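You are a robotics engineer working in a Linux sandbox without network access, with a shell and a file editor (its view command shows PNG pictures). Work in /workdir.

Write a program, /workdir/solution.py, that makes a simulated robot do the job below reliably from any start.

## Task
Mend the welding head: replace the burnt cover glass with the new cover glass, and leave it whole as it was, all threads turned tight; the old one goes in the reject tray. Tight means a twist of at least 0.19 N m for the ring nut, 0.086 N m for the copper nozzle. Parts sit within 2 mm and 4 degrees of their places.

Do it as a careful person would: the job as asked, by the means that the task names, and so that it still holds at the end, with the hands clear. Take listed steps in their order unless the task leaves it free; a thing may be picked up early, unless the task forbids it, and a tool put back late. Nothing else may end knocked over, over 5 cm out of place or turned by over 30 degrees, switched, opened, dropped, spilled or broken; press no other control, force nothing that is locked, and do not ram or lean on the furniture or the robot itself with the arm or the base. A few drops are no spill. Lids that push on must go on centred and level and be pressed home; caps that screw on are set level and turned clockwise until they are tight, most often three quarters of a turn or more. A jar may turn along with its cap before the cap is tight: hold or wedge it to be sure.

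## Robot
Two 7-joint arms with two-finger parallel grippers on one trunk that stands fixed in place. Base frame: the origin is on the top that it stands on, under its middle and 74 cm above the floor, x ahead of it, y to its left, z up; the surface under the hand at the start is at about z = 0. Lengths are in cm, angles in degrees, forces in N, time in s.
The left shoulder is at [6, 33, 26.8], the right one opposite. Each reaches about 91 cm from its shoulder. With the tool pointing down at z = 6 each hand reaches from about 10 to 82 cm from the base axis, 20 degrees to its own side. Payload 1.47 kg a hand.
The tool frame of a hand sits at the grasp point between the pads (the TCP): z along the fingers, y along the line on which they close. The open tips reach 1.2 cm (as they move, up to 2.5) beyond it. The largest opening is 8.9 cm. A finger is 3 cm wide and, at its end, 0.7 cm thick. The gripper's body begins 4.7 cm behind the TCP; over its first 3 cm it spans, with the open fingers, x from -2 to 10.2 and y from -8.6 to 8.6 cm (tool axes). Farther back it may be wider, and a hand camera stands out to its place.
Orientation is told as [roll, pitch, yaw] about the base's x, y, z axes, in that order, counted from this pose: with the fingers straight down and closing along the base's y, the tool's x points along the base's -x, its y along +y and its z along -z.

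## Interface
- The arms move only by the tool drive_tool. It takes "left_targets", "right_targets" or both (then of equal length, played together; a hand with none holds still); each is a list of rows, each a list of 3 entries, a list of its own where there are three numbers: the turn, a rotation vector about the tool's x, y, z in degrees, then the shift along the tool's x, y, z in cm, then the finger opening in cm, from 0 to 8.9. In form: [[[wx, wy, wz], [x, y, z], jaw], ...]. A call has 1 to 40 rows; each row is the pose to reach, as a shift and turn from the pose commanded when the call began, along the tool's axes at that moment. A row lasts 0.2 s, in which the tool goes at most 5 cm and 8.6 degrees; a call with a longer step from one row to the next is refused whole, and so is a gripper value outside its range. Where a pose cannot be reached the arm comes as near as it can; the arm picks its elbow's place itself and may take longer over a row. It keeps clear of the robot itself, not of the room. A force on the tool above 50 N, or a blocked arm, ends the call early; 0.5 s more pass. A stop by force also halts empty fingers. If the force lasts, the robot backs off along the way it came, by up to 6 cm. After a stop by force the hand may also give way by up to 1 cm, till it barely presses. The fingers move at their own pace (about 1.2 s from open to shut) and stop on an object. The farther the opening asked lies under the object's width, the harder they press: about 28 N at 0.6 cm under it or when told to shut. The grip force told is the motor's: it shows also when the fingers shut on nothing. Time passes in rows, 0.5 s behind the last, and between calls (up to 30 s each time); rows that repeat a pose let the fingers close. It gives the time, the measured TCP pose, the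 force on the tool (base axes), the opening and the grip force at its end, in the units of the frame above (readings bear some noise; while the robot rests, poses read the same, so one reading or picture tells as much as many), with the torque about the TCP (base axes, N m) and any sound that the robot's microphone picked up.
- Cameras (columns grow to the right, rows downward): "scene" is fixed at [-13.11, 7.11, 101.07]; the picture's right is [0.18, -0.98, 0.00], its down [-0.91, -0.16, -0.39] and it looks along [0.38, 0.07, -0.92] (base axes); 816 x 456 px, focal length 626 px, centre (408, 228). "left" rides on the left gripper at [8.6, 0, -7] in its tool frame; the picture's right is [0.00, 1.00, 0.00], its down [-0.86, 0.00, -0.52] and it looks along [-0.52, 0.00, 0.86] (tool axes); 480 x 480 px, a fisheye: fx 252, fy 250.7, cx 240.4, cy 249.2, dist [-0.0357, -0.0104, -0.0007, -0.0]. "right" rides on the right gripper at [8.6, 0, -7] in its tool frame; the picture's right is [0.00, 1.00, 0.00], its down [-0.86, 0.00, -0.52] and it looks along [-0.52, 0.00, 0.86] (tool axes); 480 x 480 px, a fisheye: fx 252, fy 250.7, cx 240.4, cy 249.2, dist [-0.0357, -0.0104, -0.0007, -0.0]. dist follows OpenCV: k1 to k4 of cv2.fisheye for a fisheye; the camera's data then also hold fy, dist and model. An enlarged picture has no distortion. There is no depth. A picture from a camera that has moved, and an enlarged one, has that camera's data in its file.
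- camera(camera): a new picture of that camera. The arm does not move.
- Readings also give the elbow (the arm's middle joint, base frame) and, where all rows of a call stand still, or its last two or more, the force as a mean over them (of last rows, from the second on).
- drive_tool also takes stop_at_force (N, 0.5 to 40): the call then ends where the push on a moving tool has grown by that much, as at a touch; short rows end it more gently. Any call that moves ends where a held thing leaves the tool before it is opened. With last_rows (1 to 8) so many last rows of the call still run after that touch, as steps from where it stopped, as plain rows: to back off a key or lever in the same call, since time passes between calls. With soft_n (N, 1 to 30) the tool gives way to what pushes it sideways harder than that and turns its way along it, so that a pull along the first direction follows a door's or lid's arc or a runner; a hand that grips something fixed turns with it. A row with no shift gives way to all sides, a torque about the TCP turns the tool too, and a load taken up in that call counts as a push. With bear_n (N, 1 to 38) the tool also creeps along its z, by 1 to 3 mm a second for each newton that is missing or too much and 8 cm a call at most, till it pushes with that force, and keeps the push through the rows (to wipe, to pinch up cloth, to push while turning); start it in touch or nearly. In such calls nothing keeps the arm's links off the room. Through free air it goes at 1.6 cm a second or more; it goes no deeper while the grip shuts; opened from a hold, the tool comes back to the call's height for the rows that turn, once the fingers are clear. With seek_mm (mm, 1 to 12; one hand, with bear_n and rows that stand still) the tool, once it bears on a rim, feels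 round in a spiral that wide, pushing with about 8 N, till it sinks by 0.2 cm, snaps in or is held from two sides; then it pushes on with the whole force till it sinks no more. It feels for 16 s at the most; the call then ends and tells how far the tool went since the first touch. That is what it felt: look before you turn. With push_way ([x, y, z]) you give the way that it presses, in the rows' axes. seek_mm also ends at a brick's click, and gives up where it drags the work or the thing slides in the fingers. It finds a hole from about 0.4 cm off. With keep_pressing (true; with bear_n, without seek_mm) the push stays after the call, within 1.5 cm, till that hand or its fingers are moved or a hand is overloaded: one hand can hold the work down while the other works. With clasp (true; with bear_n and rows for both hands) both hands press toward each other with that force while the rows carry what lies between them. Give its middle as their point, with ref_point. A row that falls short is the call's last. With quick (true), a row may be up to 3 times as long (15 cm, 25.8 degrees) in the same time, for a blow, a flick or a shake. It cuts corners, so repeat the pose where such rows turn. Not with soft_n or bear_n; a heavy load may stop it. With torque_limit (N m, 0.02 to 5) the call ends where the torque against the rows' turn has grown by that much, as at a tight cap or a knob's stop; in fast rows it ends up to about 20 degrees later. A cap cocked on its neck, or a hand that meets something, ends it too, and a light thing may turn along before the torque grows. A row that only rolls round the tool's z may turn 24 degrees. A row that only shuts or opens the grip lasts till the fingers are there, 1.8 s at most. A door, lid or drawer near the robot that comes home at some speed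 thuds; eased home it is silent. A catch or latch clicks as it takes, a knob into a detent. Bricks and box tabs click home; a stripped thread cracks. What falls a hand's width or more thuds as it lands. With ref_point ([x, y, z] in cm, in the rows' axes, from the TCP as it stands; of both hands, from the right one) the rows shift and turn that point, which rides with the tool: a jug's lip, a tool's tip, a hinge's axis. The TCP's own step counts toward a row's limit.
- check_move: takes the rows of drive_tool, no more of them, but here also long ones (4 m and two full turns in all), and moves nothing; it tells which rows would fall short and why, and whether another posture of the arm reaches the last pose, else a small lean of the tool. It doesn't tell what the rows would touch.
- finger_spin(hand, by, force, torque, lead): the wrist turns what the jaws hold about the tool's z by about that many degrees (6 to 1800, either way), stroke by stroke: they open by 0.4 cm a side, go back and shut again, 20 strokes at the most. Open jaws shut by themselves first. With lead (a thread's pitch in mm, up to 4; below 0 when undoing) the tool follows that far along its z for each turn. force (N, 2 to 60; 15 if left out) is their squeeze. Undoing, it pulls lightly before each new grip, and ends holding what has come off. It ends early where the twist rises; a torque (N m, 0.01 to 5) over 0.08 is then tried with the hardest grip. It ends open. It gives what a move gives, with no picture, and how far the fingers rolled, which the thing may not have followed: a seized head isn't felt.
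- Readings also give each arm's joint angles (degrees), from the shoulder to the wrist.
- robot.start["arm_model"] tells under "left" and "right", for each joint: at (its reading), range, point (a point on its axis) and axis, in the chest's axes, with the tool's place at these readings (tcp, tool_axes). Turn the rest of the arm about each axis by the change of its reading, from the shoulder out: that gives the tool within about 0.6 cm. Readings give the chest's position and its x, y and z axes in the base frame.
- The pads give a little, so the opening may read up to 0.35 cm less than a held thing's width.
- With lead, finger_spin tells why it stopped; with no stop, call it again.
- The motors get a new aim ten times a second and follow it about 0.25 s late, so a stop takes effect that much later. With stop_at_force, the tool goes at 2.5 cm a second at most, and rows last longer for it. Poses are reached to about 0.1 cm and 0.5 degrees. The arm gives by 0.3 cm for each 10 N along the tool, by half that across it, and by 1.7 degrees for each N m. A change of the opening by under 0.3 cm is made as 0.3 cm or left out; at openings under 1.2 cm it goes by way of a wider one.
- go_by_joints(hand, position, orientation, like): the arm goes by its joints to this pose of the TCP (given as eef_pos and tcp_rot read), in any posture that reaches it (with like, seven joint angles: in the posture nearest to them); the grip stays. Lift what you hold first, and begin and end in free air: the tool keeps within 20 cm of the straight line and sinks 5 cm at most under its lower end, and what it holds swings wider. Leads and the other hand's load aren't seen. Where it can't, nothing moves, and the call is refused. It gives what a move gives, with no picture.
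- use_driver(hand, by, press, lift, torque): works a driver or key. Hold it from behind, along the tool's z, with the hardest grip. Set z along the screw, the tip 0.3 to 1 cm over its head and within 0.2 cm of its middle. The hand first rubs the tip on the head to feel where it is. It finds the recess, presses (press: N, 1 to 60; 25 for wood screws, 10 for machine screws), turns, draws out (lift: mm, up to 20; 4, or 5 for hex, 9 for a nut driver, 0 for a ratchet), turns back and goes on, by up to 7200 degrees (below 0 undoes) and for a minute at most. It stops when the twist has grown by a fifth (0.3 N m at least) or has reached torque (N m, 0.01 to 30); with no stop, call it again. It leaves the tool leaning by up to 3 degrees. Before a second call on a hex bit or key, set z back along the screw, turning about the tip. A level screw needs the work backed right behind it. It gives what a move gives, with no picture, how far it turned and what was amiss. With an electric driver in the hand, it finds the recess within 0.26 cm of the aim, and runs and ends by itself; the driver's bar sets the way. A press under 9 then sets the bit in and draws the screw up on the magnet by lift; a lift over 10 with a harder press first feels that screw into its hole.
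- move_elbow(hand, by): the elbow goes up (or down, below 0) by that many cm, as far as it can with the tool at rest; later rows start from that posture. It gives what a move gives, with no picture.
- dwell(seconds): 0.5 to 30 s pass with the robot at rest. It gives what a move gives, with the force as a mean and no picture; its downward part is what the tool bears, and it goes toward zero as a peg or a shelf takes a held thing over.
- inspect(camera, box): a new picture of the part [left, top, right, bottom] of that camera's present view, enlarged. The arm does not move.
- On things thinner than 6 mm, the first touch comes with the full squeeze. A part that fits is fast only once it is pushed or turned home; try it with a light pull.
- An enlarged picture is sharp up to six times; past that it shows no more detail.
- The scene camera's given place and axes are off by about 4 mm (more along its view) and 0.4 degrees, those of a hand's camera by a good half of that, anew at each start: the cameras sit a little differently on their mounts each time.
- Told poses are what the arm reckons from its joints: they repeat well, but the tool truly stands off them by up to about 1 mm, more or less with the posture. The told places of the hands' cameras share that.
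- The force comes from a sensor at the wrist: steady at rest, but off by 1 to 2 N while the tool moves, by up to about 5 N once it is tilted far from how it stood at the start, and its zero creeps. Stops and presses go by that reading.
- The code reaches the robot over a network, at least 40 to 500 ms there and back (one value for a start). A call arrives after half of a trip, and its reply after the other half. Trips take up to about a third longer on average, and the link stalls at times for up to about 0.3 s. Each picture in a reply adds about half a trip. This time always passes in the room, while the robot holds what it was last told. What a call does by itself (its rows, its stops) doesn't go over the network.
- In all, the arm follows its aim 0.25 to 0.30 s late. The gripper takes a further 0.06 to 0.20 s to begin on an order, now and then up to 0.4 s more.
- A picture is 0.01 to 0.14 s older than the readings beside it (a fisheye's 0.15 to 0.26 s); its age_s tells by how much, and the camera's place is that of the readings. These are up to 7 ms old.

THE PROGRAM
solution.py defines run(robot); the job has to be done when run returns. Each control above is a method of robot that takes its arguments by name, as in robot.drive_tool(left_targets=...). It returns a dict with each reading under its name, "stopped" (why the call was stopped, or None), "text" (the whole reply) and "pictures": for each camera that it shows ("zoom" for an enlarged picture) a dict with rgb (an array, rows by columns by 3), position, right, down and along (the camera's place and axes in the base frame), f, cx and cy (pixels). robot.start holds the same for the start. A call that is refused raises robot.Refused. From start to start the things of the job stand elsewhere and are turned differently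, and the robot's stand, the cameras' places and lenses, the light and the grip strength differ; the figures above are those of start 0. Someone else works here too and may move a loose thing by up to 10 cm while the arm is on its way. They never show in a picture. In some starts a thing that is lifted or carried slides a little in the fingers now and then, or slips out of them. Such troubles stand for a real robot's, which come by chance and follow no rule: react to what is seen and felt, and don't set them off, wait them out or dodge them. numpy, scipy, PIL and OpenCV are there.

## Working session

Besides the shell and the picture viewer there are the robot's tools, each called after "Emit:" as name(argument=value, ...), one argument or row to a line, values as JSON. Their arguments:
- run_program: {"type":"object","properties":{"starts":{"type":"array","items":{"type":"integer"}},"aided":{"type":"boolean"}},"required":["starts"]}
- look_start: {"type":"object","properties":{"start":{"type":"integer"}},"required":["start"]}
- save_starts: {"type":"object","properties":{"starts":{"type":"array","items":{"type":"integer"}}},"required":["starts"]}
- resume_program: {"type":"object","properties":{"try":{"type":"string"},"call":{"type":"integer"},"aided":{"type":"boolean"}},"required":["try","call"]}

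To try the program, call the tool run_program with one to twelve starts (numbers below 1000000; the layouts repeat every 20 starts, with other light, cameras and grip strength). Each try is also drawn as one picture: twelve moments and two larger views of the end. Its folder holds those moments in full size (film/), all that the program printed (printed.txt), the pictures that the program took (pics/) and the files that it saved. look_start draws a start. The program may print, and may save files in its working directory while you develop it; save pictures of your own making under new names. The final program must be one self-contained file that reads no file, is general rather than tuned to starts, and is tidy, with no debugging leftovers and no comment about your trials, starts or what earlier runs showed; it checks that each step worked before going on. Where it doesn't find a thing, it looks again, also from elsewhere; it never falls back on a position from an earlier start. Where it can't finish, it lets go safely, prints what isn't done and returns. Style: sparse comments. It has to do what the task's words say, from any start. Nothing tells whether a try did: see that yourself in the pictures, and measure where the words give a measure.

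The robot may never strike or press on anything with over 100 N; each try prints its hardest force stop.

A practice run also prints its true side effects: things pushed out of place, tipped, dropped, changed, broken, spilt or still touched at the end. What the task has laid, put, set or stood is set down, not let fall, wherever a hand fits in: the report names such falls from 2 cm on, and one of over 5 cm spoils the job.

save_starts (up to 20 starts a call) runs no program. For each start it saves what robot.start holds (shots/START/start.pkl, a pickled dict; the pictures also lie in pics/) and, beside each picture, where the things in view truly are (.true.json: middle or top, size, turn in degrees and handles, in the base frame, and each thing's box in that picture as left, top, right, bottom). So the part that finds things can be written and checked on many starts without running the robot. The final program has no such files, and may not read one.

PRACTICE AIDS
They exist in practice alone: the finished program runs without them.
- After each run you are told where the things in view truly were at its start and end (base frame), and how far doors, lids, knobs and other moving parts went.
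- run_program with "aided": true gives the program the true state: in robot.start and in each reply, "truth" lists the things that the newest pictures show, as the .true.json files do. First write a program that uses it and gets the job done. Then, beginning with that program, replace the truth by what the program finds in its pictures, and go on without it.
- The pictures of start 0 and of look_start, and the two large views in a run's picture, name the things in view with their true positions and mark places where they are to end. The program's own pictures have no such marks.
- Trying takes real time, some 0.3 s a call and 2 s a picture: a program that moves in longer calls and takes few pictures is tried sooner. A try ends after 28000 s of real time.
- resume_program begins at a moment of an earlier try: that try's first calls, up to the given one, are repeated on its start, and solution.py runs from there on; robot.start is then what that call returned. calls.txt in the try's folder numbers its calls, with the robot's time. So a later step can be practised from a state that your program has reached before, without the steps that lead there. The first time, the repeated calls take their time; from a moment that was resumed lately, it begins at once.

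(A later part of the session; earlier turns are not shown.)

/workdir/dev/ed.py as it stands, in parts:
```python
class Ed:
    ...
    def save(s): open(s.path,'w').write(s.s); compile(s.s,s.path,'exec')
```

Emit:
run_program(
  starts=[160,161,162,163,164,165,166,167,168,169,174,178],
)

```text
start 160: the program ran to its end; ended at 351 s after 238 calls; force stops 0; side effects: none; picture: runs/058_start160/film.png
truly, at the start (base frame, cm): new cover glass middle [27.6, -2.0, 0.8], turned -42.0 degrees; nose cone middle [22.0, 20.0, 11.4], turned -90.0 degrees; spatter shield middle [22.0, 20.0, 13.9], turned -90.0 degrees; ring nut middle [22.0, 20.0, 9.0], turned -90.0 degrees; copper nozzle middle [22.0, 20.0, 15.8], turned -90.0 degrees; reject tray top [16.8, -1.2, 0.4], turned -73.0 degrees; leaflet middle [44.4, 20.9, 13.3], turned -82.0 degrees; bench bin middle [53.0, 62.0, 4.3], turned -90.0 degrees
truly, at the end (base frame, cm): new cover glass middle [22.0, 20.0, 7.7], turned -43.0 degrees; nose cone middle [22.0, 20.0, 11.4], turned -91.0 degrees; spatter shield middle [22.0, 20.0, 13.9], turned -91.0 degrees; ring nut middle [22.0, 20.0, 9.0], turned -117.0 degrees; copper nozzle middle [22.0, 20.0, 15.8], turned -91.0 degrees; burnt cover glass middle [16.8, -1.0, 1.2], turned -47.0 degrees; reject tray top [16.9, -1.1, 0.4], turned -73.0 degrees; reject tray middle [16.9, -1.1, 1.3], turned -73.0 degrees; leaflet middle [44.4, 20.9, 13.3], turned -82.0 degrees
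Trying again: the nose slipped out of the fingers
The cover glass is replaced and the ring nut is tight.

start 161: the program ran to its end; ended at 313 s after 222 calls; force stops 0; side effects: none; picture: runs/058_start161/film.png
truly, at the start (base frame, cm): new cover glass middle [17.8, -18.8, 0.8], turned 64.0 degrees; nose cone middle [27.0, 10.0, 11.4], turned -90.0 degrees; spatter shield middle [27.0, 10.0, 13.9], turned -90.0 degrees; ring nut middle [27.0, 10.0, 9.0], turned -90.0 degrees; copper nozzle middle [27.0, 10.0, 15.8], turned -90.0 degrees; reject tray top [33.3, -10.6, 0.4], turned -154.0 degrees; reject tray middle [33.3, -10.6, 1.3], turned -154.0 degrees; leaflet middle [53.9, 11.2, 13.3], turned -97.0 degrees
truly, at the end (base frame, cm): new cover glass middle [27.0, 10.0, 7.7], turned 64.0 degrees; nose cone middle [27.0, 10.0, 11.4], turned -91.0 degrees; spatter shield middle [27.0, 10.0, 13.9], turned -91.0 degrees; ring nut middle [27.0, 10.0, 9.0], turned -119.0 degrees; copper nozzle middle [27.0, 10.0, 15.8], turned -91.0 degrees; burnt cover glass middle [33.3, -10.6, 1.2], turned -76.0 degrees; reject tray top [33.3, -10.6, 0.4], turned -154.0 degrees; reject tray middle [33.3, -10.6, 1.3], turned -154.0 degrees; leaflet middle [53.9, 11.2, 13.3], turned -97.0 degrees
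The cover glass is replaced and the ring nut is tight.

start 162: the program ran to its end; ended at 315 s after 241 calls; force stops 0; side effects: none; picture: runs/058_start162/film.png
truly, at the start (base frame, cm): new cover glass middle [12.1, 0.9, 0.8], turned 85.0 degrees; nose cone middle [27.0, 25.0, 11.4], turned -90.0 degrees; spatter shield middle [27.0, 25.0, 13.9], turned -90.0 degrees; ring nut middle [27.0, 25.0, 9.0], turned -90.0 degrees; copper nozzle middle [27.0, 25.0, 15.8], turned -90.0 degrees; reject tray top [21.6, 7.5, 0.4], turned -84.0 degrees; leaflet middle [51.1, 30.2, 13.3], turned -71.0 degrees; reject tray middle [21.6, 7.5, 1.3], turned -84.0 degrees; bench bin middle [58.0, 67.0, 4.3], turned -90.0 degrees
truly, at the end (base frame, cm): new cover glass middle [27.0, 25.0, 7.7], turned 89.0 degrees; nose cone middle [27.0, 25.0, 11.4], turned -91.0 degrees; spatter shield middle [27.0, 25.0, 13.9], turned -91.0 degrees; ring nut middle [27.0, 25.0, 9.0], turned -117.0 degrees; copper nozzle middle [27.0, 25.0, 15.8], turned -91.0 degrees; burnt cover glass middle [21.5, 7.4, 1.2], turned -90.0 degrees; reject tray top [21.6, 7.5, 0.4], turned -84.0 degrees; reject tray middle [21.6, 7.5, 1.3], turned -84.0 degrees
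Trying again: the new glass is not between the fingers
The cover glass is replaced and the ring nut is tight.

start 163: the program ran to its end; ended at 368 s after 243 calls; force stops 0; side effects: none; picture: runs/058_start163/film.png
truly, at the start (base frame, cm): new cover glass middle [32.3, -8.3, 0.8], turned -50.0 degrees; nose cone middle [27.0, 10.0, 11.4], turned -90.0 degrees; spatter shield middle [27.0, 10.0, 13.9], turned -90.0 degrees; ring nut middle [27.0, 10.0, 9.0], turned -90.0 degrees; copper nozzle middle [27.0, 10.0, 15.8], turned -90.0 degrees; reject tray top [13.9, 3.6, 0.4], turned 126.0 degrees; leaflet middle [53.7, 14.1, 13.3], turned -103.0 degrees; bench bin middle [58.0, 52.0, 4.3], turned -90.0 degrees
truly, at the end (base frame, cm): new cover glass middle [27.0, 10.0, 7.7], turned -15.0 degrees; nose cone middle [27.0, 10.0, 11.4], turned -91.0 degrees; spatter shield middle [27.0, 10.0, 13.9], turned -91.0 degrees; ring nut middle [27.0, 10.0, 9.0], turned -173.0 degrees; copper nozzle middle [27.0, 10.0, 15.8], turned -91.0 degrees; burnt cover glass middle [14.0, 3.8, 1.2], turned 119.0 degrees; reject tray top [14.0, 3.6, 0.4], turned 126.0 degrees; reject tray middle [14.0, 3.6, 1.3], turned 126.0 degrees
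Trying again: the nose slipped out of the fingers
The cover glass is replaced and the ring nut is tight.

start 164: the program ran to its end; ended at 315 s after 220 calls; force stops 0; side effects: none; picture: runs/058_start164/film.png
truly, at the start (base frame, cm): new cover glass middle [18.9, 13.5, 0.8], turned -150.0 degrees; nose cone middle [27.0, 25.0, 11.4], turned -90.0 degrees; spatter shield middle [27.0, 25.0, 13.9], turned -90.0 degrees; ring nut middle [27.0, 25.0, 9.0], turned -90.0 degrees; copper nozzle middle [27.0, 25.0, 15.8], turned -90.0 degrees; reject tray top [24.5, -0.7, 0.4], turned -75.0 degrees; reject tray middle [24.5, -0.7, 1.3], turned -75.0 degrees; leaflet middle [54.4, 28.8, 13.3], turned -94.0 degrees
truly, at the end (base frame, cm): new cover glass middle [27.0, 25.0, 7.7], turned -150.0 degrees; nose cone middle [27.1, 25.0, 11.4], turned -106.0 degrees; spatter shield middle [27.1, 25.0, 13.9], turned -106.0 degrees; ring nut middle [27.0, 25.0, 9.0], turned -133.0 degrees; copper nozzle middle [27.1, 25.0, 15.8], turned -106.0 degrees; burnt cover glass middle [24.5, -0.6, 1.2], turned -91.0 degrees; reject tray top [24.5, -0.7, 0.4], turned -75.0 degrees; reject tray middle [24.5, -0.7, 1.3], turned -75.0 degrees
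The cover glass is replaced and the ring nut is tight.

start 165: the program ran to its end; ended at 311 s after 228 calls; force stops 0; side effects: none; picture: runs/058_start165/film.png
truly, at the start (base frame, cm): new cover glass middle [24.7, -6.4, 0.8], turned 96.0 degrees; nose cone middle [27.0, 10.0, 11.4], turned -90.0 degrees; spatter shield middle [27.0, 10.0, 13.9], turned -90.0 degrees; ring nut middle [27.0, 10.0, 9.0], turned -90.0 degrees; copper nozzle middle [27.0, 10.0, 15.8], turned -90.0 degrees; reject tray top [26.4, -18.7, 0.4], turned -56.0 degrees; leaflet middle [52.1, 14.0, 13.3], turned -74.0 degrees; reject tray middle [26.4, -18.7, 1.3], turned -56.0 degrees
truly, at the end (base frame, cm): new cover glass middle [27.0, 10.0, 7.7], turned 104.0 degrees; nose cone middle [27.1, 10.0, 11.4], turned -90.0 degrees; spatter shield middle [27.1, 10.0, 13.9], turned -90.0 degrees; ring nut middle [27.0, 10.0, 9.0], turned -117.0 degrees; copper nozzle middle [27.1, 10.0, 15.8], turned -90.0 degrees; burnt cover glass middle [26.4, -18.5, 1.2], turned -90.0 degrees; reject tray top [26.5, -18.6, 0.4], turned -56.0 degrees; reject tray middle [26.5, -18.6, 1.3], turned -56.0 degrees
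The cover glass is replaced and the ring nut is tight.

start 166: the program ran to its end; ended at 414 s after 256 calls; force stops 0; side effects: none; picture: runs/058_start166/film.png
truly, at the start (base frame, cm): new cover glass middle [32.1, -13.7, 0.8], turned -53.0 degrees; nose cone middle [27.0, 10.0, 11.4], turned -90.0 degrees; spatter shield middle [27.0, 10.0, 13.9], turned -90.0 degrees; ring nut middle [27.0, 10.0, 9.0], turned -90.0 degrees; copper nozzle middle [27.0, 10.0, 15.8], turned -90.0 degrees; reject tray top [17.9, -12.1, 0.4], turned -80.0 degrees; leaflet middle [51.9, 5.0, 13.3], turned -100.0 degrees; reject tray middle [17.9, -12.1, 1.3], turned -80.0 degrees
truly, at the end (base frame, cm): new cover glass middle [27.0, 10.0, 7.7], turned -47.0 degrees; nose cone middle [27.0, 10.0, 11.4], turned -91.0 degrees; spatter shield middle [27.0, 10.0, 13.9], turned -91.0 degrees; ring nut middle [27.0, 10.0, 9.0], turned -116.0 degrees; copper nozzle middle [27.0, 10.0, 15.8], turned -91.0 degrees; burnt cover glass middle [18.1, -12.1, 1.2], turned 150.0 degrees; reject tray top [17.9, -12.1, 0.4], turned -80.0 degrees; reject tray middle [17.9, -12.1, 1.3], turned -80.0 degrees; leaflet middle [51.9, 5.0, 13.3], turned -100.0 degrees
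Trying again: the gas ring slipped out of the fingers
Trying again: the burnt glass slipped out of the fingers
The cover glass is replaced and the ring nut is tight.

start 167: the program ran to its end; ended at 307 s after 238 calls; force stops 0; side effects: none; picture: runs/058_start167/film.png
truly, at the start (base frame, cm): new cover glass middle [39.8, 0.4, 0.8], turned 147.0 degrees; nose cone middle [32.0, 20.0, 11.4], turned -90.0 degrees; spatter shield middle [32.0, 20.0, 13.9], turned -90.0 degrees; ring nut middle [32.0, 20.0, 9.0], turned -90.0 degrees; copper nozzle middle [32.0, 20.0, 15.8], turned -90.0 degrees; reject tray top [40.9, -13.4, 0.4], turned -86.0 degrees; reject tray middle [40.9, -13.4, 1.3], turned -86.0 degrees; leaflet middle [62.2, 27.5, 13.3], turned -87.0 degrees
truly, at the end (base frame, cm): new cover glass middle [32.0, 20.0, 7.7], turned -166.0 degrees; nose cone middle [32.0, 20.1, 11.4], turned -91.0 degrees; spatter shield middle [32.0, 20.1, 13.9], turned -91.0 degrees; ring nut middle [32.0, 20.0, 9.0], turned -116.0 degrees; copper nozzle middle [32.0, 20.1, 15.8], turned -91.0 degrees; burnt cover glass middle [40.8, -13.3, 1.2], turned -90.0 degrees; reject tray top [40.9, -13.4, 0.4], turned -86.0 degrees; reject tray middle [40.9, -13.4, 1.3], turned -86.0 degrees
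The cover glass is replaced and the ring nut is tight.

start 168: the program ran to its end; ended at 366 s after 221 calls; force stops 0; side effects: none; picture: runs/058_start168/film.png
truly, at the start (base frame, cm): new cover glass middle [19.5, 7.0, 0.8], turned 64.0 degrees; nose cone middle [27.0, 25.0, 11.4], turned -90.0 degrees; spatter shield middle [27.0, 25.0, 13.9], turned -90.0 degrees; ring nut middle [27.0, 25.0, 9.0], turned -90.0 degrees; copper nozzle middle [27.0, 25.0, 15.8], turned -90.0 degrees; reject tray top [30.7, 2.8, 0.4], turned -36.0 degrees; leaflet middle [52.9, 18.0, 13.3], turned -99.0 degrees; reject tray middle [30.7, 2.8, 1.3], turned -36.0 degrees
truly, at the end (base frame, cm): new cover glass middle [27.0, 25.0, 7.7], turned 34.0 degrees; nose cone middle [27.0, 25.0, 11.4], turned -91.0 degrees; spatter shield middle [27.0, 25.0, 13.9], turned -91.0 degrees; ring nut middle [27.0, 25.0, 9.0], turned -118.0 degrees; copper nozzle middle [27.0, 25.0, 15.8], turned -91.0 degrees; burnt cover glass middle [30.8, 2.6, 1.2], turned -90.0 degrees; reject tray top [30.8, 2.8, 0.4], turned -36.0 degrees; reject tray middle [30.8, 2.8, 1.3], turned -36.0 degrees; leaflet middle [52.9, 18.0, 13.3], turned -99.0 degrees
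The cover glass is replaced and the ring nut is tight.

start 169: the program ran to its end; ended at 309 s after 225 calls; force stops 0; side effects: none; picture: runs/058_start169/film.png
truly, at the start (base frame, cm): new cover glass middle [33.6, -9.4, 0.8], turned 35.0 degrees; nose cone middle [27.0, 10.0, 11.4], turned -90.0 degrees; spatter shield middle [27.0, 10.0, 13.9], turned -90.0 degrees; ring nut middle [27.0, 10.0, 9.0], turned -90.0 degrees; copper nozzle middle [27.0, 10.0, 15.8], turned -90.0 degrees; reject tray top [17.1, -13.3, 0.4], turned -123.0 degrees; leaflet middle [53.3, -2.3, 13.3], turned -86.0 degrees; reject tray middle [17.1, -13.3, 1.3], turned -123.0 degrees
truly, at the end (base frame, cm): new cover glass middle [27.0, 10.0, 7.7], turned 45.0 degrees; nose cone middle [27.0, 10.1, 11.4], turned -91.0 degrees; spatter shield middle [27.0, 10.1, 13.9], turned -91.0 degrees; ring nut middle [27.0, 10.0, 9.0], turned -117.0 degrees; copper nozzle middle [27.0, 10.1, 15.8], turned -91.0 degrees; burnt cover glass middle [17.1, -13.5, 1.2], turned -90.0 degrees; reject tray top [17.1, -13.3, 0.4], turned -123.0 degrees; reject tray middle [17.1, -13.3, 1.3], turned -123.0 degrees; leaflet middle [53.3, -2.3, 13.3], turned -86.0 degrees
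The cover glass is replaced and the ring nut is tight.

start 174: the program ran to its end; ended at 373 s after 356 calls; force stops 0; side effects: none; picture: runs/058_start174/film.png
truly, at the start (base frame, cm): new cover glass middle [4.6, 10.3, 0.8], turned 76.0 degrees; nose cone middle [12.0, 20.0, 11.4], turned -90.0 degrees; spatter shield middle [12.0, 20.0, 13.9], turned -90.0 degrees; ring nut middle [12.0, 20.0, 9.0], turned -90.0 degrees; copper nozzle middle [12.0, 20.0, 15.8], turned -90.0 degrees; reject tray top [12.6, 0.5, 0.4], turned -90.0 degrees; leaflet middle [38.3, 17.9, 13.3], turned -94.0 degrees; bench bin middle [43.0, 62.0, 4.3], turned -90.0 degrees; bench bin middle [43.0, 78.0, 4.3], turned -93.0 degrees
truly, at the end (base frame, cm): new cover glass middle [12.0, 20.0, 7.7], turned -180.0 degrees; nose cone middle [12.0, 20.1, 11.4], turned -106.0 degrees; spatter shield middle [12.0, 20.1, 13.9], turned -106.0 degrees; ring nut middle [12.0, 20.0, 9.0], turned -133.0 degrees; copper nozzle middle [12.0, 20.1, 15.8], turned -106.0 degrees; burnt cover glass middle [12.5, 0.7, 1.2], turned 75.0 degrees; reject tray top [12.6, 0.5, 0.4], turned -90.0 degrees; leaflet middle [38.3, 17.9, 13.3], turned -94.0 degrees; reject tray middle [12.6, 0.5, 1.3], turned -90.0 degrees
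The cover glass is replaced and the ring nut is tight.

start 178: the program ran to its end; ended at 316 s after 259 calls; force stops 0; side effects: none; picture: runs/058_start178/film.png
truly, at the start (base frame, cm): new cover glass middle [3.5, -7.9, 0.8], turned -82.0 degrees; nose cone middle [17.0, 20.0, 11.4], turned -90.0 degrees; spatter shield middle [17.0, 20.0, 13.9], turned -90.0 degrees; ring nut middle [17.0, 20.0, 9.0], turned -90.0 degrees; copper nozzle middle [17.0, 20.0, 15.8], turned -90.0 degrees; reject tray top [27.8, -10.0, 0.4], turned -79.0 degrees; bench bin middle [48.0, 62.0, 4.3], turned -90.0 degrees; leaflet middle [41.2, 27.2, 13.3], turned -80.0 degrees; reject tray middle [27.8, -10.0, 1.3], turned -79.0 degrees; bench bin middle [48.0, 78.0, 4.3], turned -93.0 degrees
truly, at the end (base frame, cm): nose cone middle [17.0, 20.0, 11.4], turned -89.0 degrees; spatter shield middle [17.0, 20.0, 13.9], turned -89.0 degrees; ring nut middle [17.0, 20.0, 9.0], turned -47.0 degrees; copper nozzle middle [17.0, 20.0, 15.8], turned -89.0 degrees; burnt cover glass middle [27.6, -9.8, 1.2], turned -90.0 degrees; reject tray top [27.8, -9.9, 0.4], turned -79.0 degrees; reject tray middle [27.8, -9.9, 1.3], turned -79.0 degrees; leaflet middle [41.2, 27.2, 13.3], turned -80.0 degrees
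The cover glass is replaced and the ring nut is tight.
```

```bash
cd /workdir; ls runs/058_start178 runs/058_start178/pics | head -80; tail -30 runs/058_start178/calls.txt | cut -c1-220
```

```text
runs/058_start178:
calls.txt
film
film.png
pics
printed.txt
solution.py

runs/058_start178/pics:
000_left.json
000_left.png
000_right.json
000_right.png
000_scene.json
000_scene.png
005_right.json
005_right.png
009_zoom.json
009_zoom.png
012_zoom.json
012_zoom.png
015_zoom.json
015_zoom.png
019_right.json
019_right.png
020_right.json
020_right.png
021_right.json
021_right.png
025_zoom.json
025_zoom.png
114_right.json
114_right.png
124_zoom.json
124_zoom.png
128_zoom.json
128_zoom.png
136_right.json
136_right.png
145_zoom.json
145_zoom.png
149_zoom.json
149_zoom.png
158_right.json
158_right.png
167_zoom.json
167_zoom.png
170_zoom.json
170_zoom.png
179_zoom.json
179_zoom.png
187_zoom.json
187_zoom.png
191_zoom.json
191_zoom.png
198_zoom.json
198_zoom.png
207_zoom.json
207_zoom.png
211_zoom.json
211_zoom.png
219_zoom.json
219_zoom.png
289_zoom.json
289_zoom.png
294_right.json
294_right.png
295_right.json
295_right.png
230 283.8 s drive_tool
231 285.5 s drive_tool
232 287.3 s drive_tool
233 288.9 s drive_tool
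234 290.4 s drive_tool
235 291.6 s drive_tool
236 292.9 s drive_tool
237 294.4 s drive_tool
238 295.8 s drive_tool
239 296.9 s drive_tool
240 298.2 s drive_tool
241 299.4 s drive_tool
242 300.3 s drive_tool
243 302.0 s drive_tool
244 302.8 s drive_tool
245 303.8 s drive_tool
246 305.4 s drive_tool
247 306.9 s drive_tool
248 307.9 s drive_tool
249 308.1 s check_move
250 309.1 s drive_tool
251 310.1 s drive_tool
252 310.1 s inspect
253 311.6 s drive_tool
254 311.7 s check_move
255 313.9 s drive_tool
256 314.9 s drive_tool
257 315.0 s camera
258 315.1 s camera
259 316.3 s drive_tool
```

View /workdir/runs/058_start178/film.png

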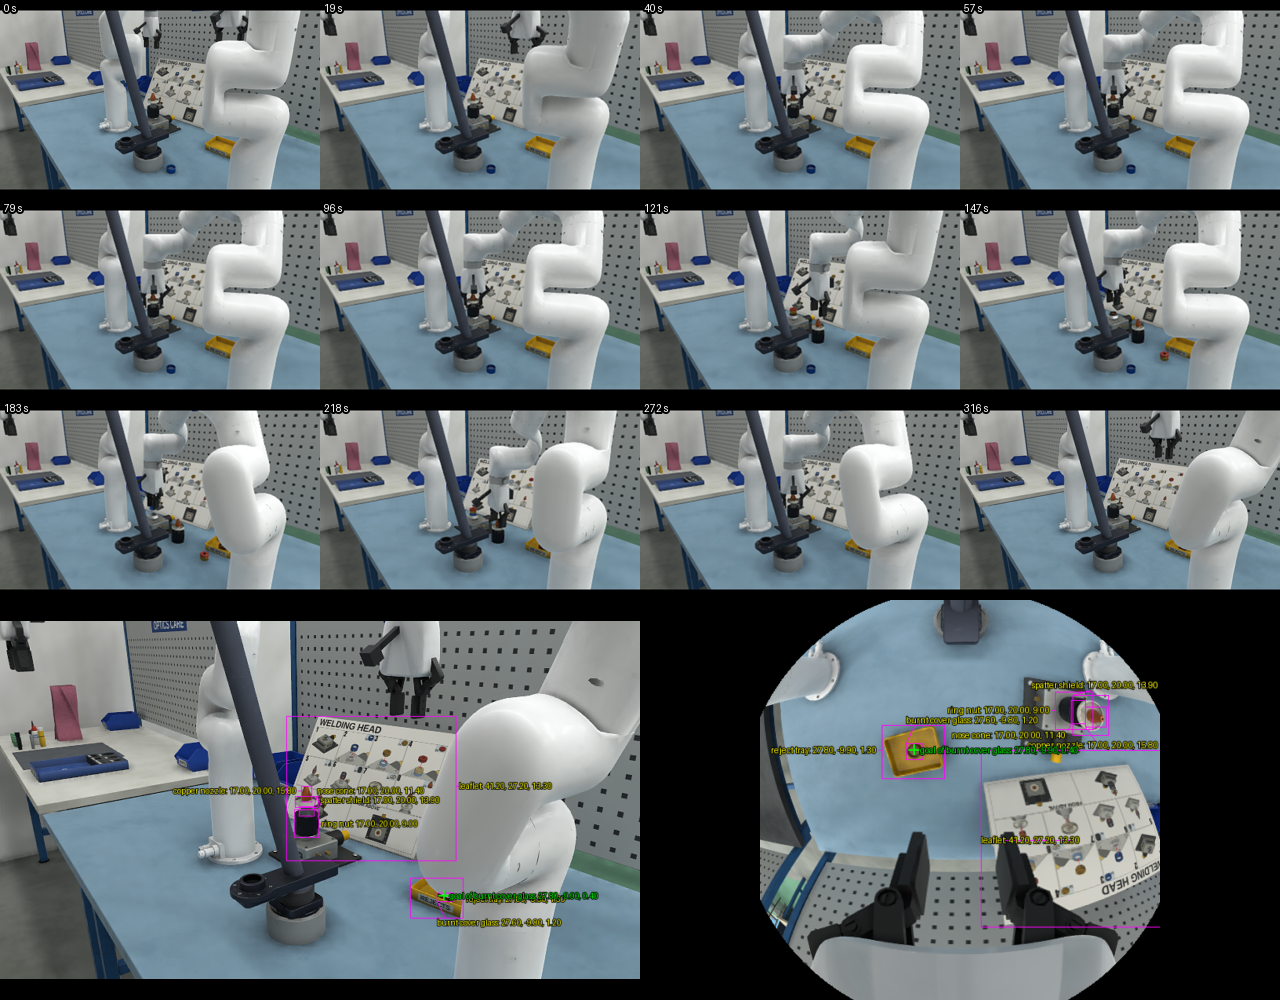

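```bash
cd /workdir; python3 -c "
from PIL import Image
fs=['167','170','179','187','191','198','207','289']
W=Image.new('RGB',(4*300,2*300))
for i,f in enumerate(fs):
    W.paste(Image.open(f'runs/058_start178/pics/{f}_zoom.png').resize((300,300)),((i%4)*300,(i//4)*300))
W.save('v.png')
"; sed -n 1,60p runs/057_start43/log.txt >/dev/null; grep -n "PRINT\|DROP\|stopped" runs/057_start43/log.txt | cut -c1-230; grep -n "PRINT\|DROP" runs/057_start50/log.txt | cut -c1-200; ls runs/057_start50/pics | tail -30 | grep png
```

```text
115:    [80] t=128.7 n=13 p=[18.99, -7.98, 6.28] rpy=[0.0, 0.0, 0.1] F=[0.2, -0.1, -0.9] T=0.0 o=5.08 g=21.8 J=[16, -26, 54, 164, 36, 37, -143] stopped in row 9 (right hand): the force on the tool changed by as much as was asked; 
146:DROP gas ring 64.64411785523936 [26.97 -9.05 15.91]
156:PRINT Trying again: the gas ring slipped out of the fingers
204:    [126] t=242.0 n=18 p=[26.94, -19.95, 2.33] rpy=[-0.3, 67.6, -20.1] F=[0.6, -0.3, -0.1] T=0.02 o=2.96 g=16.2 J=[135, -51, -130, 128, -5, 79, -141] stopped in row 17 (right hand): the force on the tool changed by as much as 
256:    [156] t=325.5 n=18 p=[33.04, -21.97, 2.7] rpy=[0.4, 68.2, -59.8] F=[0.6, -0.3, 0.1] T=0.0 o=3.0 g=17.1 J=[103, -60, -121, 137, -2, 60, -128] stopped in row 16 (right hand): the force on the tool changed by as much as was a
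325:    [192] t=427.1 n=3 p=[24.36, -8.01, 8.32] rpy=[-0.1, -21.9, -149.9] F=[0.2, -0.2, -0.5] T=0.01 o=4.2 g=0.1 J=[58, 0, -9, 142, 8, 59, 13] stopped in row 2 (right hand): the force on the tool changed by as much as was asked; 
330:    [193] t=430.7 n=27 p=[24.45, -7.96, 6.18] rpy=[-0.2, -21.9, -149.9] F=[0.4, -0.3, -0.3] T=0.02 o=4.2 g=0.1 J=[58, 3, -9, 142, 9, 56, 12] stopped in row 14 (right hand): the force on the tool changed by as much as was asked
337:    [199] t=439.5 n=3 p=[24.31, -7.86, 8.38] rpy=[-0.4, -22.1, -144.8] F=[0.5, 0.1, 1.0] T=0.02 o=4.2 g=0.5 J=[58, 1, -7, 141, 7, 60, 10] stopped in row 2 (right hand): the force on the tool changed by as much as was asked; th
338:    [200] t=440.9 n=27 p=[24.38, -7.85, 8.42] rpy=[-0.3, -22.1, -144.9] F=[0.2, 0.3, -0.5] T=0.04 o=4.2 g=0.1 J=[57, 1, -7, 141, 7, 60, 10] stopped in row 3 (right hand): the force on the tool changed by as much as was asked; 
363:    [215] t=477.6 n=18 p=[45.05, -17.98, 2.99] rpy=[0.0, -21.7, 120.0] F=[0.4, -0.1, 0.0] T=0.01 o=2.96 g=16.1 J=[28, 17, -15, 132, 38, 44, 43] stopped in row 14 (right hand): the force on the tool changed by as much as was as
410:    [239] t=521.4 n=13 p=[45.05, -17.93, 3.2] rpy=[0.0, -0.1, -0.1] F=[-0.2, 0.1, 0.1] T=0.0 o=2.96 g=19.0 J=[34, 12, -13, 140, 6, 28, -163] stopped in row 9 (right hand): the force on the tool changed by as much as was asked;
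449:    [259] t=556.1 n=13 p=[14.02, 3.37, 3.83] rpy=[0.0, -0.2, -149.6] F=[0.2, -0.3, -0.7] T=0.0 o=3.0 g=21.6 J=[55, 4, 22, 149, -3, 27, 50] stopped in row 9 (right hand): the force on the tool changed by as much as was asked; t
477:DROP new glass 60.18934059900219 [32.34 -8.24  8.06]
485:PRINT Trying again: the new glass slipped out of the fingers
512:    [289] t=620.1 n=7 p=[23.14, 0.45, 4.89] rpy=[0.0, 0.0, 29.9] F=[0.0, -0.9, 1.3] T=0.01 o=4.2 g=0.1 J=[72, 3, -9, 148, 1, 29, -148] stopped in row 6 (right hand): the force on the tool changed by as much as was asked; the c
515:PRINT Trying again: the hand met something on its way to the new glass
541:    [301] t=650.9 n=7 p=[23.18, 0.53, 4.89] rpy=[0.3, 0.0, 29.9] F=[0.1, -0.5, 0.5] T=0.01 o=4.2 g=0.1 J=[68, 3, -5, 148, 1, 29, -148] stopped in row 6 (right hand): the force on the tool changed by as much as was asked; the c
542:PRINT Trying again: the hand met something on its way to the new glass
568:    [313] t=676.8 n=7 p=[23.18, 0.59, 4.92] rpy=[0.1, 0.0, 29.8] F=[0.1, -0.3, 0.8] T=-0.01 o=4.2 g=0.3 J=[65, 3, -2, 148, 0, 29, -147] stopped in row 6 (right hand): the force on the tool changed by as much as was asked; the 
571:PRINT Trying again: the hand met something on its way to the new glass
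599:    [326] t=708.9 n=7 p=[23.13, 0.44, 4.88] rpy=[0.4, 0.0, 29.9] F=[-0.2, -0.4, 0.5] T=0.0 o=4.2 g=0.1 J=[63, 3, 0, 148, 1, 29, -148] stopped in row 6 (right hand): the force on the tool changed by as much as was asked; the co
601:PRINT Trying again: the hand met something on its way to the new glass
627:    [338] t=740.0 n=7 p=[23.11, 0.54, 4.88] rpy=[0.3, 0.0, 29.9] F=[-0.2, -0.4, 0.6] T=0.0 o=4.2 g=0.3 J=[58, 3, 5, 148, 0, 29, -147] stopped in row 6 (right hand): the force on the tool changed by as much as was asked; the co
628:PRINT Trying again: the hand met something on its way to the new glass
631:PRINT Stopped: the new glass could not be put in its place. Not done: fit the new glass; put the rings back; screw the nose on tight; see that the burnt glass is still in the tray
635:PRINT t 746.2 calls 341
150:DROP gas ring 67.18571298466897 [ 24.88 -21.47   8.05]
161:PRINT Trying again: the gas ring slipped out of the fingers
279:PRINT Stopped: the gas ring is not to be found. Not done: take the rings out; put the burnt glass in the tray; fit the new glass; put the rings back; screw the nose on tight; see that the burnt gl
283:PRINT t 373.7 calls 169
129_right.png
133_zoom.png
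136_zoom.png
141_right.png
168_right.png
171_zoom.png
175_zoom.png
178_right.png
182_right.png
185_right.png
189_right.png
192_right.png
196_right.png
200_right.png
204_right.png
```

View /workdir/v.png

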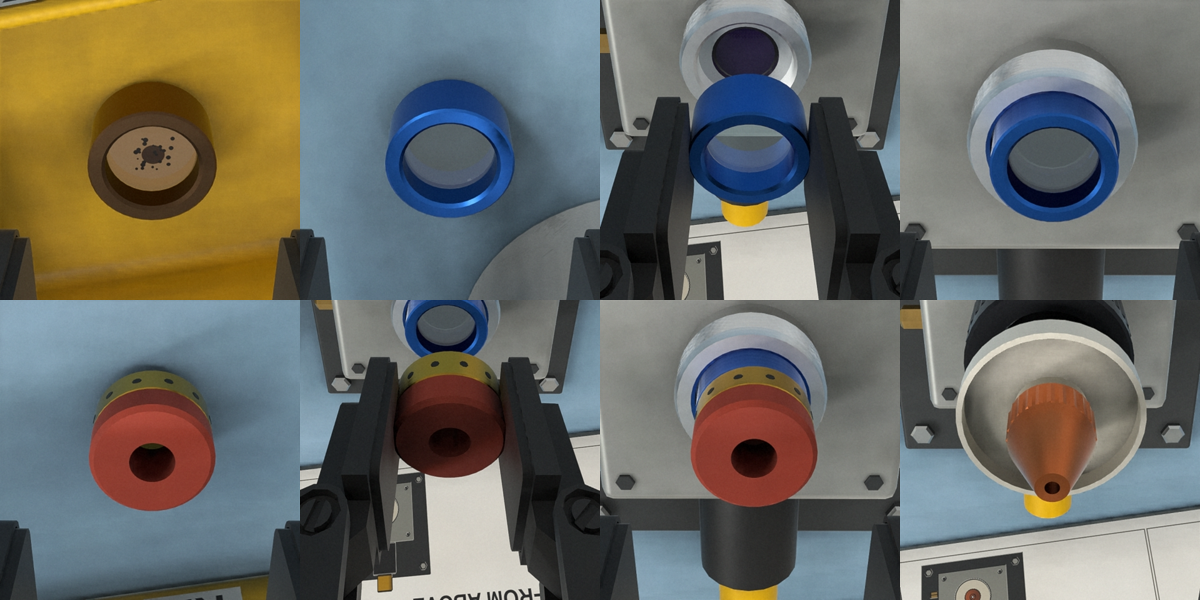

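```bash
cd /workdir; sed -n 148,262p runs/057_start50/log.txt | cut -c1-170; python3 -c "
from PIL import Image
fs=['168_right','171_zoom','175_zoom','178_right','182_right','185_right','192_right','196_right']
W=Image.new('RGB',(4*400,2*400))
for i,f in enumerate(fs):
    W.paste(Image.open(f'runs/057_start50/pics/{f}.png').resize((400,400)),((i%4)*400,(i//4)*400))
W.save('v.png')
"
```

```text
        * gas ring [24.9, -21.5, 5.6] tilt 1 yaw -90.0
        * seal ring [24.9, -21.5, 6.6] tilt 1 yaw -90.0
DROP gas ring 67.18571298466897 [ 24.88 -21.47   8.05]
    [98] t=160.4 n=9 p=[24.89, -21.44, 8.04] rpy=[0.5, 67.1, 0.0] F=[-2.0, 1.5, -1.8] T=0.22 o=2.99 g=27.0 J=[23, 25, -8, 127, 16, 95, -176] 
        * gas ring [22.6, -21.4, 7.1] tilt 67 yaw -90.0
        * seal ring [23.5, -21.4, 7.5] tilt 67 yaw -90.0
    [99] t=161.7 n=1 p=[24.88, -21.45, 8.04] rpy=[0.4, 67.0, 0.0] F=[-1.7, 1.5, -1.3] T=0.22 o=4.32 g=0.1 J=[23, 25, -8, 127, 16, 95, -176] 
        * gas ring [20.9, -21.2, 0.8] tilt 0 yaw -104.0
        * seal ring [24.8, -16.4, 0.8] tilt 180 yaw 30.0
        * reject tray [13.6, -17.8, 1.3] tilt 0 yaw -73.0
    [100] t=164.5 n=9 p=[24.96, -21.47, 8.04] rpy=[-0.2, -0.3, -0.3] F=[0.0, 0.6, 0.0] T=0.0 o=4.32 g=0.0 J=[28, -38, 4, 176, 4, 42, -151] 
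    [101] t=166.2 n=1 p=[24.94, -21.48, 8.02] rpy=[-0.1, -0.1, -0.3] F=[0.0, 0.4, 0.0] T=0.01 o=2.32 g=0.1 J=[28, -38, 4, 176, 4, 42, -151] 
> lose ((gas ring, seal ring))
PRINT Trying again: the gas ring slipped out of the fingers
> back_off (gas ring)
    [102] t=167.8 n=1 p=[24.94, -21.48, 8.02] rpy=[-0.1, -0.1, -0.3] F=[0.1, 0.6, -0.1] T=0.01 o=4.21 g=0.0 J=[28, -38, 4, 176, 4, 42, -151] 
    [103] t=169.6 n=4 p=[24.87, -21.41, 14.94] rpy=[-0.1, -0.2, -0.3] F=[0.0, 0.6, -0.2] T=0.0 o=4.21 g=0.1 J=[29, -50, 3, 169, 3, 61, -150] 
> close_in (seal ring)
> stand_up (seal ring)
> locate (seal ring)
    [104] camera 
> traces (view, seal ring)
< traces  = ([ 24.38 -16.65   1.5 ], [ 24.38 -16.6    1.5 ], [ 24.33 -16.61   1.5 ], [ 24.33 -16.61   1.5 ], [ 24.54 -16.55   1.1 ], [ 24.53 -16.51   1.1 ], [ 24.49 -16.5
> examine (seal ring, [ 24.38 -16.65   1.5 ])
> hover ([ 24.38 -16.65   1.5 ], 7.00, 9.00, ())
    [106] t=176.3 n=5 p=[24.46, -16.66, 9.05] rpy=[-0.2, -0.1, -0.3] F=[0.0, 0.8, 0.0] T=0.01 o=4.21 g=0.0 J=[34, -33, 9, 171, 7, 42, -143] 
    [107] inspect 
      standing seal ring ()
> hover ([ 24.2  -16.36   1.5 ], 7.00, 9.00, (0.00))
    [109] t=185.2 n=13 p=[24.29, -16.36, 9.04] rpy=[0.2, -0.2, -60.3] F=[0.1, 0.7, 0.0] T=0.01 o=4.21 g=0.0 J=[22, -35, 25, 171, 20, 43, -92] 
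    [110] inspect 
      standing seal ring ()
      anyhow seal ring 0.019 ([ 24.83 -16.34   0.86], [-0.  0. -1.])
< examine  = ([ 24.83 -16.34   0.86], [-0.  0. -1.])
< locate  = ([ 24.83 -16.34   0.86], [-0.  0. -1.])
> look_over ()
    [112] t=201.3 n=11 p=[24.97, 0.03, 35.99] rpy=[0.1, -0.3, -0.2] F=[-0.2, 0.7, -0.3] T=0.01 o=4.21 g=0.0 J=[34, -20, 21, 114, 7, 85, -127] 
    [113] camera 
> take_fallen (seal ring, [ 24.83 -16.34   0.86], [-0.  0. -1.])
    [115] t=211.4 n=24 p=[25.15, -12.21, 20.63] rpy=[-14.5, -6.2, -174.0] F=[-0.6, 1.1, -0.3] T=0.01 o=4.21 g=0.1 J=[-1, -47, 31, 154, 39, 75, 3] 
    [116] t=217.5 n=12 p=[25.18, -16.78, 10.07] rpy=[-0.2, -21.8, 120.0] F=[-1.2, 1.0, -0.8] T=-0.02 o=4.21 g=0.0 J=[-17, -40, 44, 166, 55, 65, 44] 
    [117] t=220.1 n=3 p=[25.21, -16.79, 6.04] rpy=[-0.2, -21.8, 120.0] F=[-1.1, 0.6, -0.6] T=-0.04 o=4.21 g=0.0 J=[-19, -30, 50, 168, 60, 54, 40] 
    [118] t=224.2 n=15 p=[25.2, -16.76, 3.03] rpy=[-0.2, -21.8, 120.0] F=[-0.9, 1.0, -0.4] T=-0.01 o=4.21 g=0.0 J=[-21, -19, 54, 168, 63, 43, 36] 
    [119] t=226.4 n=1 p=[25.19, -16.77, 3.03] rpy=[-0.3, -21.8, 120.0] F=[-1.1, 0.8, -0.3] T=-0.02 o=2.99 g=21.9 J=[-21, -19, 54, 168, 63, 43, 36] 
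        * seal ring [24.9, -16.3, 0.8] tilt 180 yaw 30.0
    [120] t=228.2 n=4 p=[25.19, -16.78, 10.08] rpy=[-0.3, -21.8, 120.0] F=[-1.1, 0.9, -0.5] T=-0.03 o=2.99 g=21.7 J=[-17, -41, 44, 166, 55, 65, 44] 
        * seal ring [24.9, -16.3, 7.8] tilt 180 yaw 30.0
    [121] move_elbow right hand out of reach, approached as far as the arm can: r[-169.7, -9.5, 26.0, 94.5, 4.2, 94.1, 36.1]
    [122] t=231.4 n=3 p=[25.26, -16.73, 10.05] rpy=[-0.2, 0.3, 119.9] F=[0.3, 0.5, -0.2] T=0.0 o=2.99 g=21.3 J=[4, -41, 42, 168, 35, 51, 75] 
        * seal ring [25.4, -17.0, 7.7] tilt 158 yaw 30.0
< take_fallen  = (0, 68.01)
> set_down_turned (0, 68.01)
    [123] check: right hand would fall short: row 8, 9, 10, 11, 12, 13, 14 (row 8: joint 2, 4 at its end (1 is at the shoulder); short by 0.1 cm and 11.0 degrees; anot
        * seal ring [25.3, -17.1, 7.7] tilt 158 yaw 30.0
    [124] check: right hand would fall short: row 11, 12, 13, 14, 15, 16, 17 (row 11: joint 2, 4 at its end (1 is at the shoulder); short by 0.1 cm and 11.0 degrees; a
        * seal ring [25.4, -17.1, 7.7] tilt 158 yaw 30.0
    [125] check: right hand would fall short: row 11, 12, 13, 14, 15, 16, 17 (row 11: joint 2, 4 at its end (1 is at the shoulder); short by 0.1 cm and 11.0 degrees; a
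    [126] check: right hand would fall short: row 12, 13, 14, 15, 16, 17, 18 (row 12: joint 2, 4 at its end (1 is at the shoulder); short by 0.1 cm and 11.0 degrees; a
      noplan Pose([ 29. -24.  14.],-120)
    [128] t=239.5 n=24 p=[28.86, -23.64, 15.94] rpy=[0.2, -0.2, -68.2] F=[0.0, 0.4, -0.4] T=0.0 o=2.99 g=21.9 J=[34, -44, -12, 164, -10, 59, -81] 
        * seal ring [28.7, -23.3, 13.6] tilt 158 yaw -158.0
    [129] t=241.1 n=3 p=[29.03, -23.98, 14.09] rpy=[0.2, -0.3, -59.9] F=[-0.2, 0.3, -0.3] T=0.01 o=2.99 g=21.4 J=[35, -42, -14, 166, -12, 55, -89] 
        * seal ring [28.9, -23.7, 11.8] tilt 158 yaw -150.0
> touch_down (Pose([ 29. -24.   4.],-60), 2.20)
    [130] t=244.1 n=10 p=[29.07, -23.96, 14.02] rpy=[0.2, 67.9, -59.7] F=[-3.0, 1.2, -2.0] T=-0.27 o=2.99 g=21.6 J=[87, -22, -104, 145, 26, 81, -146] 
        * seal ring [27.9, -22.0, 13.5] tilt 90 yaw -150.0
    [131] t=248.5 n=6 p=[29.13, -24.01, 5.38] rpy=[0.3, 67.8, -59.6] F=[-2.8, 1.6, -1.9] T=-0.22 o=2.99 g=21.8 J=[104, -38, -125, 144, 15, 66, -144] 
        * seal ring [28.0, -22.0, 4.8] tilt 90 yaw -150.0
    [132] t=253.0 n=18 p=[29.14, -23.97, 2.34] rpy=[0.2, 67.8, -59.7] F=[-2.9, 1.7, -1.3] T=-0.22 o=2.99 g=21.5 J=[108, -44, -130, 142, 12, 62, -145] stopped in row 18 (r
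        * seal ring [28.0, -22.0, 1.8] tilt 90 yaw -150.0
< touch_down  = -1.66
    [133] t=254.5 n=1 p=[29.14, -23.97, 2.33] rpy=[0.3, 67.9, -59.7] F=[-3.0, 1.5, -1.8] T=-0.24 o=4.15 g=0.0 J=[108, -44, -130, 142, 12, 62, -145] 
        * seal ring [29.5, -24.7, 0.8] tilt 0 yaw -165.0
    [134] t=256.7 n=6 p=[29.06, -23.95, 14.0] rpy=[0.2, 67.8, -59.8] F=[-2.9, 1.8, -1.9] T=-0.22 o=4.15 g=0.0 J=[86, -23, -103, 145, 25, 80, -145] 
    [135] t=259.4 n=9 p=[29.13, -24.01, 14.03] rpy=[0.0, -0.4, -60.2] F=[0.1, 0.3, -0.1] T=0.01 o=4.15 g=0.0 J=[33, -41, -12, 166, -10, 55, -90] 
< set_down_turned  = True
> locate (seal ring)
    [136] camera 
> traces (view, seal ring)
< traces  = ([ 29.33 -24.46   1.5 ], [ 29.33 -24.46   1.5 ], [ 29.37 -24.44   1.5 ], [ 29.37 -24.44   1.5 ], [ 29.42 -24.62   1.1 ], [ 29.42 -24.62   1.1 ], [ 29.46 -24.6
> examine (seal ring, [ 29.33 -24.46   1.5 ])
> hover ([ 29.33 -24.46   1.5 ], 7.00, 9.00, ())
    [138] t=266.2 n=12 p=[29.39, -24.45, 9.02] rpy=[-0.2, -0.5, -0.3] F=[0.1, 0.5, 0.0] T=0.0 o=4.15 g=0.0 J=[44, -35, -29, 170, -25, 44, -142] 
    [139] inspect 
      standing seal ring ([ 29.53 -24.72   0.6 ])
> hover ([ 29.17 -24.72   1.5 ], 7.00, 9.00, (0.00))
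    [141] t=275.1 n=13 p=[29.21, -24.74, 8.99] rpy=[0.1, -0.4, -59.9] F=[0.2, 0.5, -0.1] T=0.01 o=4.15 g=0.0 J=[31, -34, -14, 171, -12, 42, -92] 
    [142] inspect 
      standing seal ring ([ 29.53 -24.68   0.6 ])
< examine  = ([ 29.53 -24.68   0.6 ], [0. 0. 1.])
< locate  = ([ 29.53 -24.68   0.6 ], [0. 0. 1.])
< stand_up  = [ 29.53 -24.68   0.6 ]
> hover ([ 29.53 -24.68   0.6 ], 3.20, 8.00, ())
    [144] t=284.2 n=13 p=[29.55, -24.69, 8.02] rpy=[0.1, -0.2, 0.0] F=[-0.1, 0.4, -0.2] T=0.01 o=4.15 g=0.1 J=[44, -33, -31, 171, -25, 41, -143] 
< close_in  = [ 29.53 -24.68   0.6 ]
> bring ((gas ring), g)
> close_in (gas ring)
> stand_up (gas ring)
> locate (gas ring)
    [145] camera 
> traces (view, gas ring)
< traces  = ()
    [147] t=302.5 n=12 p=[24.99, 0.09, 35.93] rpy=[0.1, -0.2, 0.0] F=[0.1, 0.4, -0.4] T=0.0 o=4.15 g=0.1 J=[63, -19, -2, 114, -1, 84, -119] 
    [148] camera 
> traces (view, gas ring)
< traces  = ()
    [150] t=311.3 n=6 p=[27.95, -15.97, 35.93] rpy=[0.1, -0.2, 0.0] F=[0.2, 0.6, -0.4] T=0.01 o=4.15 g=0.0 J=[58, -40, -13, 129, -8, 90, -132] 
    [151] camera 
> traces (view, gas ring)
< traces  = ()
    [153] t=326.5 n=10 p=[27.07, 16.07, 35.85] rpy=[0.1, -0.2, 0.0] F=[0.2, 0.8, -0.5] T=0.0 o=4.15 g=0.1 J=[66, 12, 2, 81, 0, 87, -113] 
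    [154] camera 
> traces (view, gas ring)
< traces  = ()
    [156] t=338.6 n=8 p=[37.99, -5.99, 37.93] rpy=[0.1, -0.2, 0.0] F=[-0.1, 0.8, -0.3] T=0.01 o=4.15 g=0.0 J=[51, -11, -10, 104, -2, 87, -138] 
```

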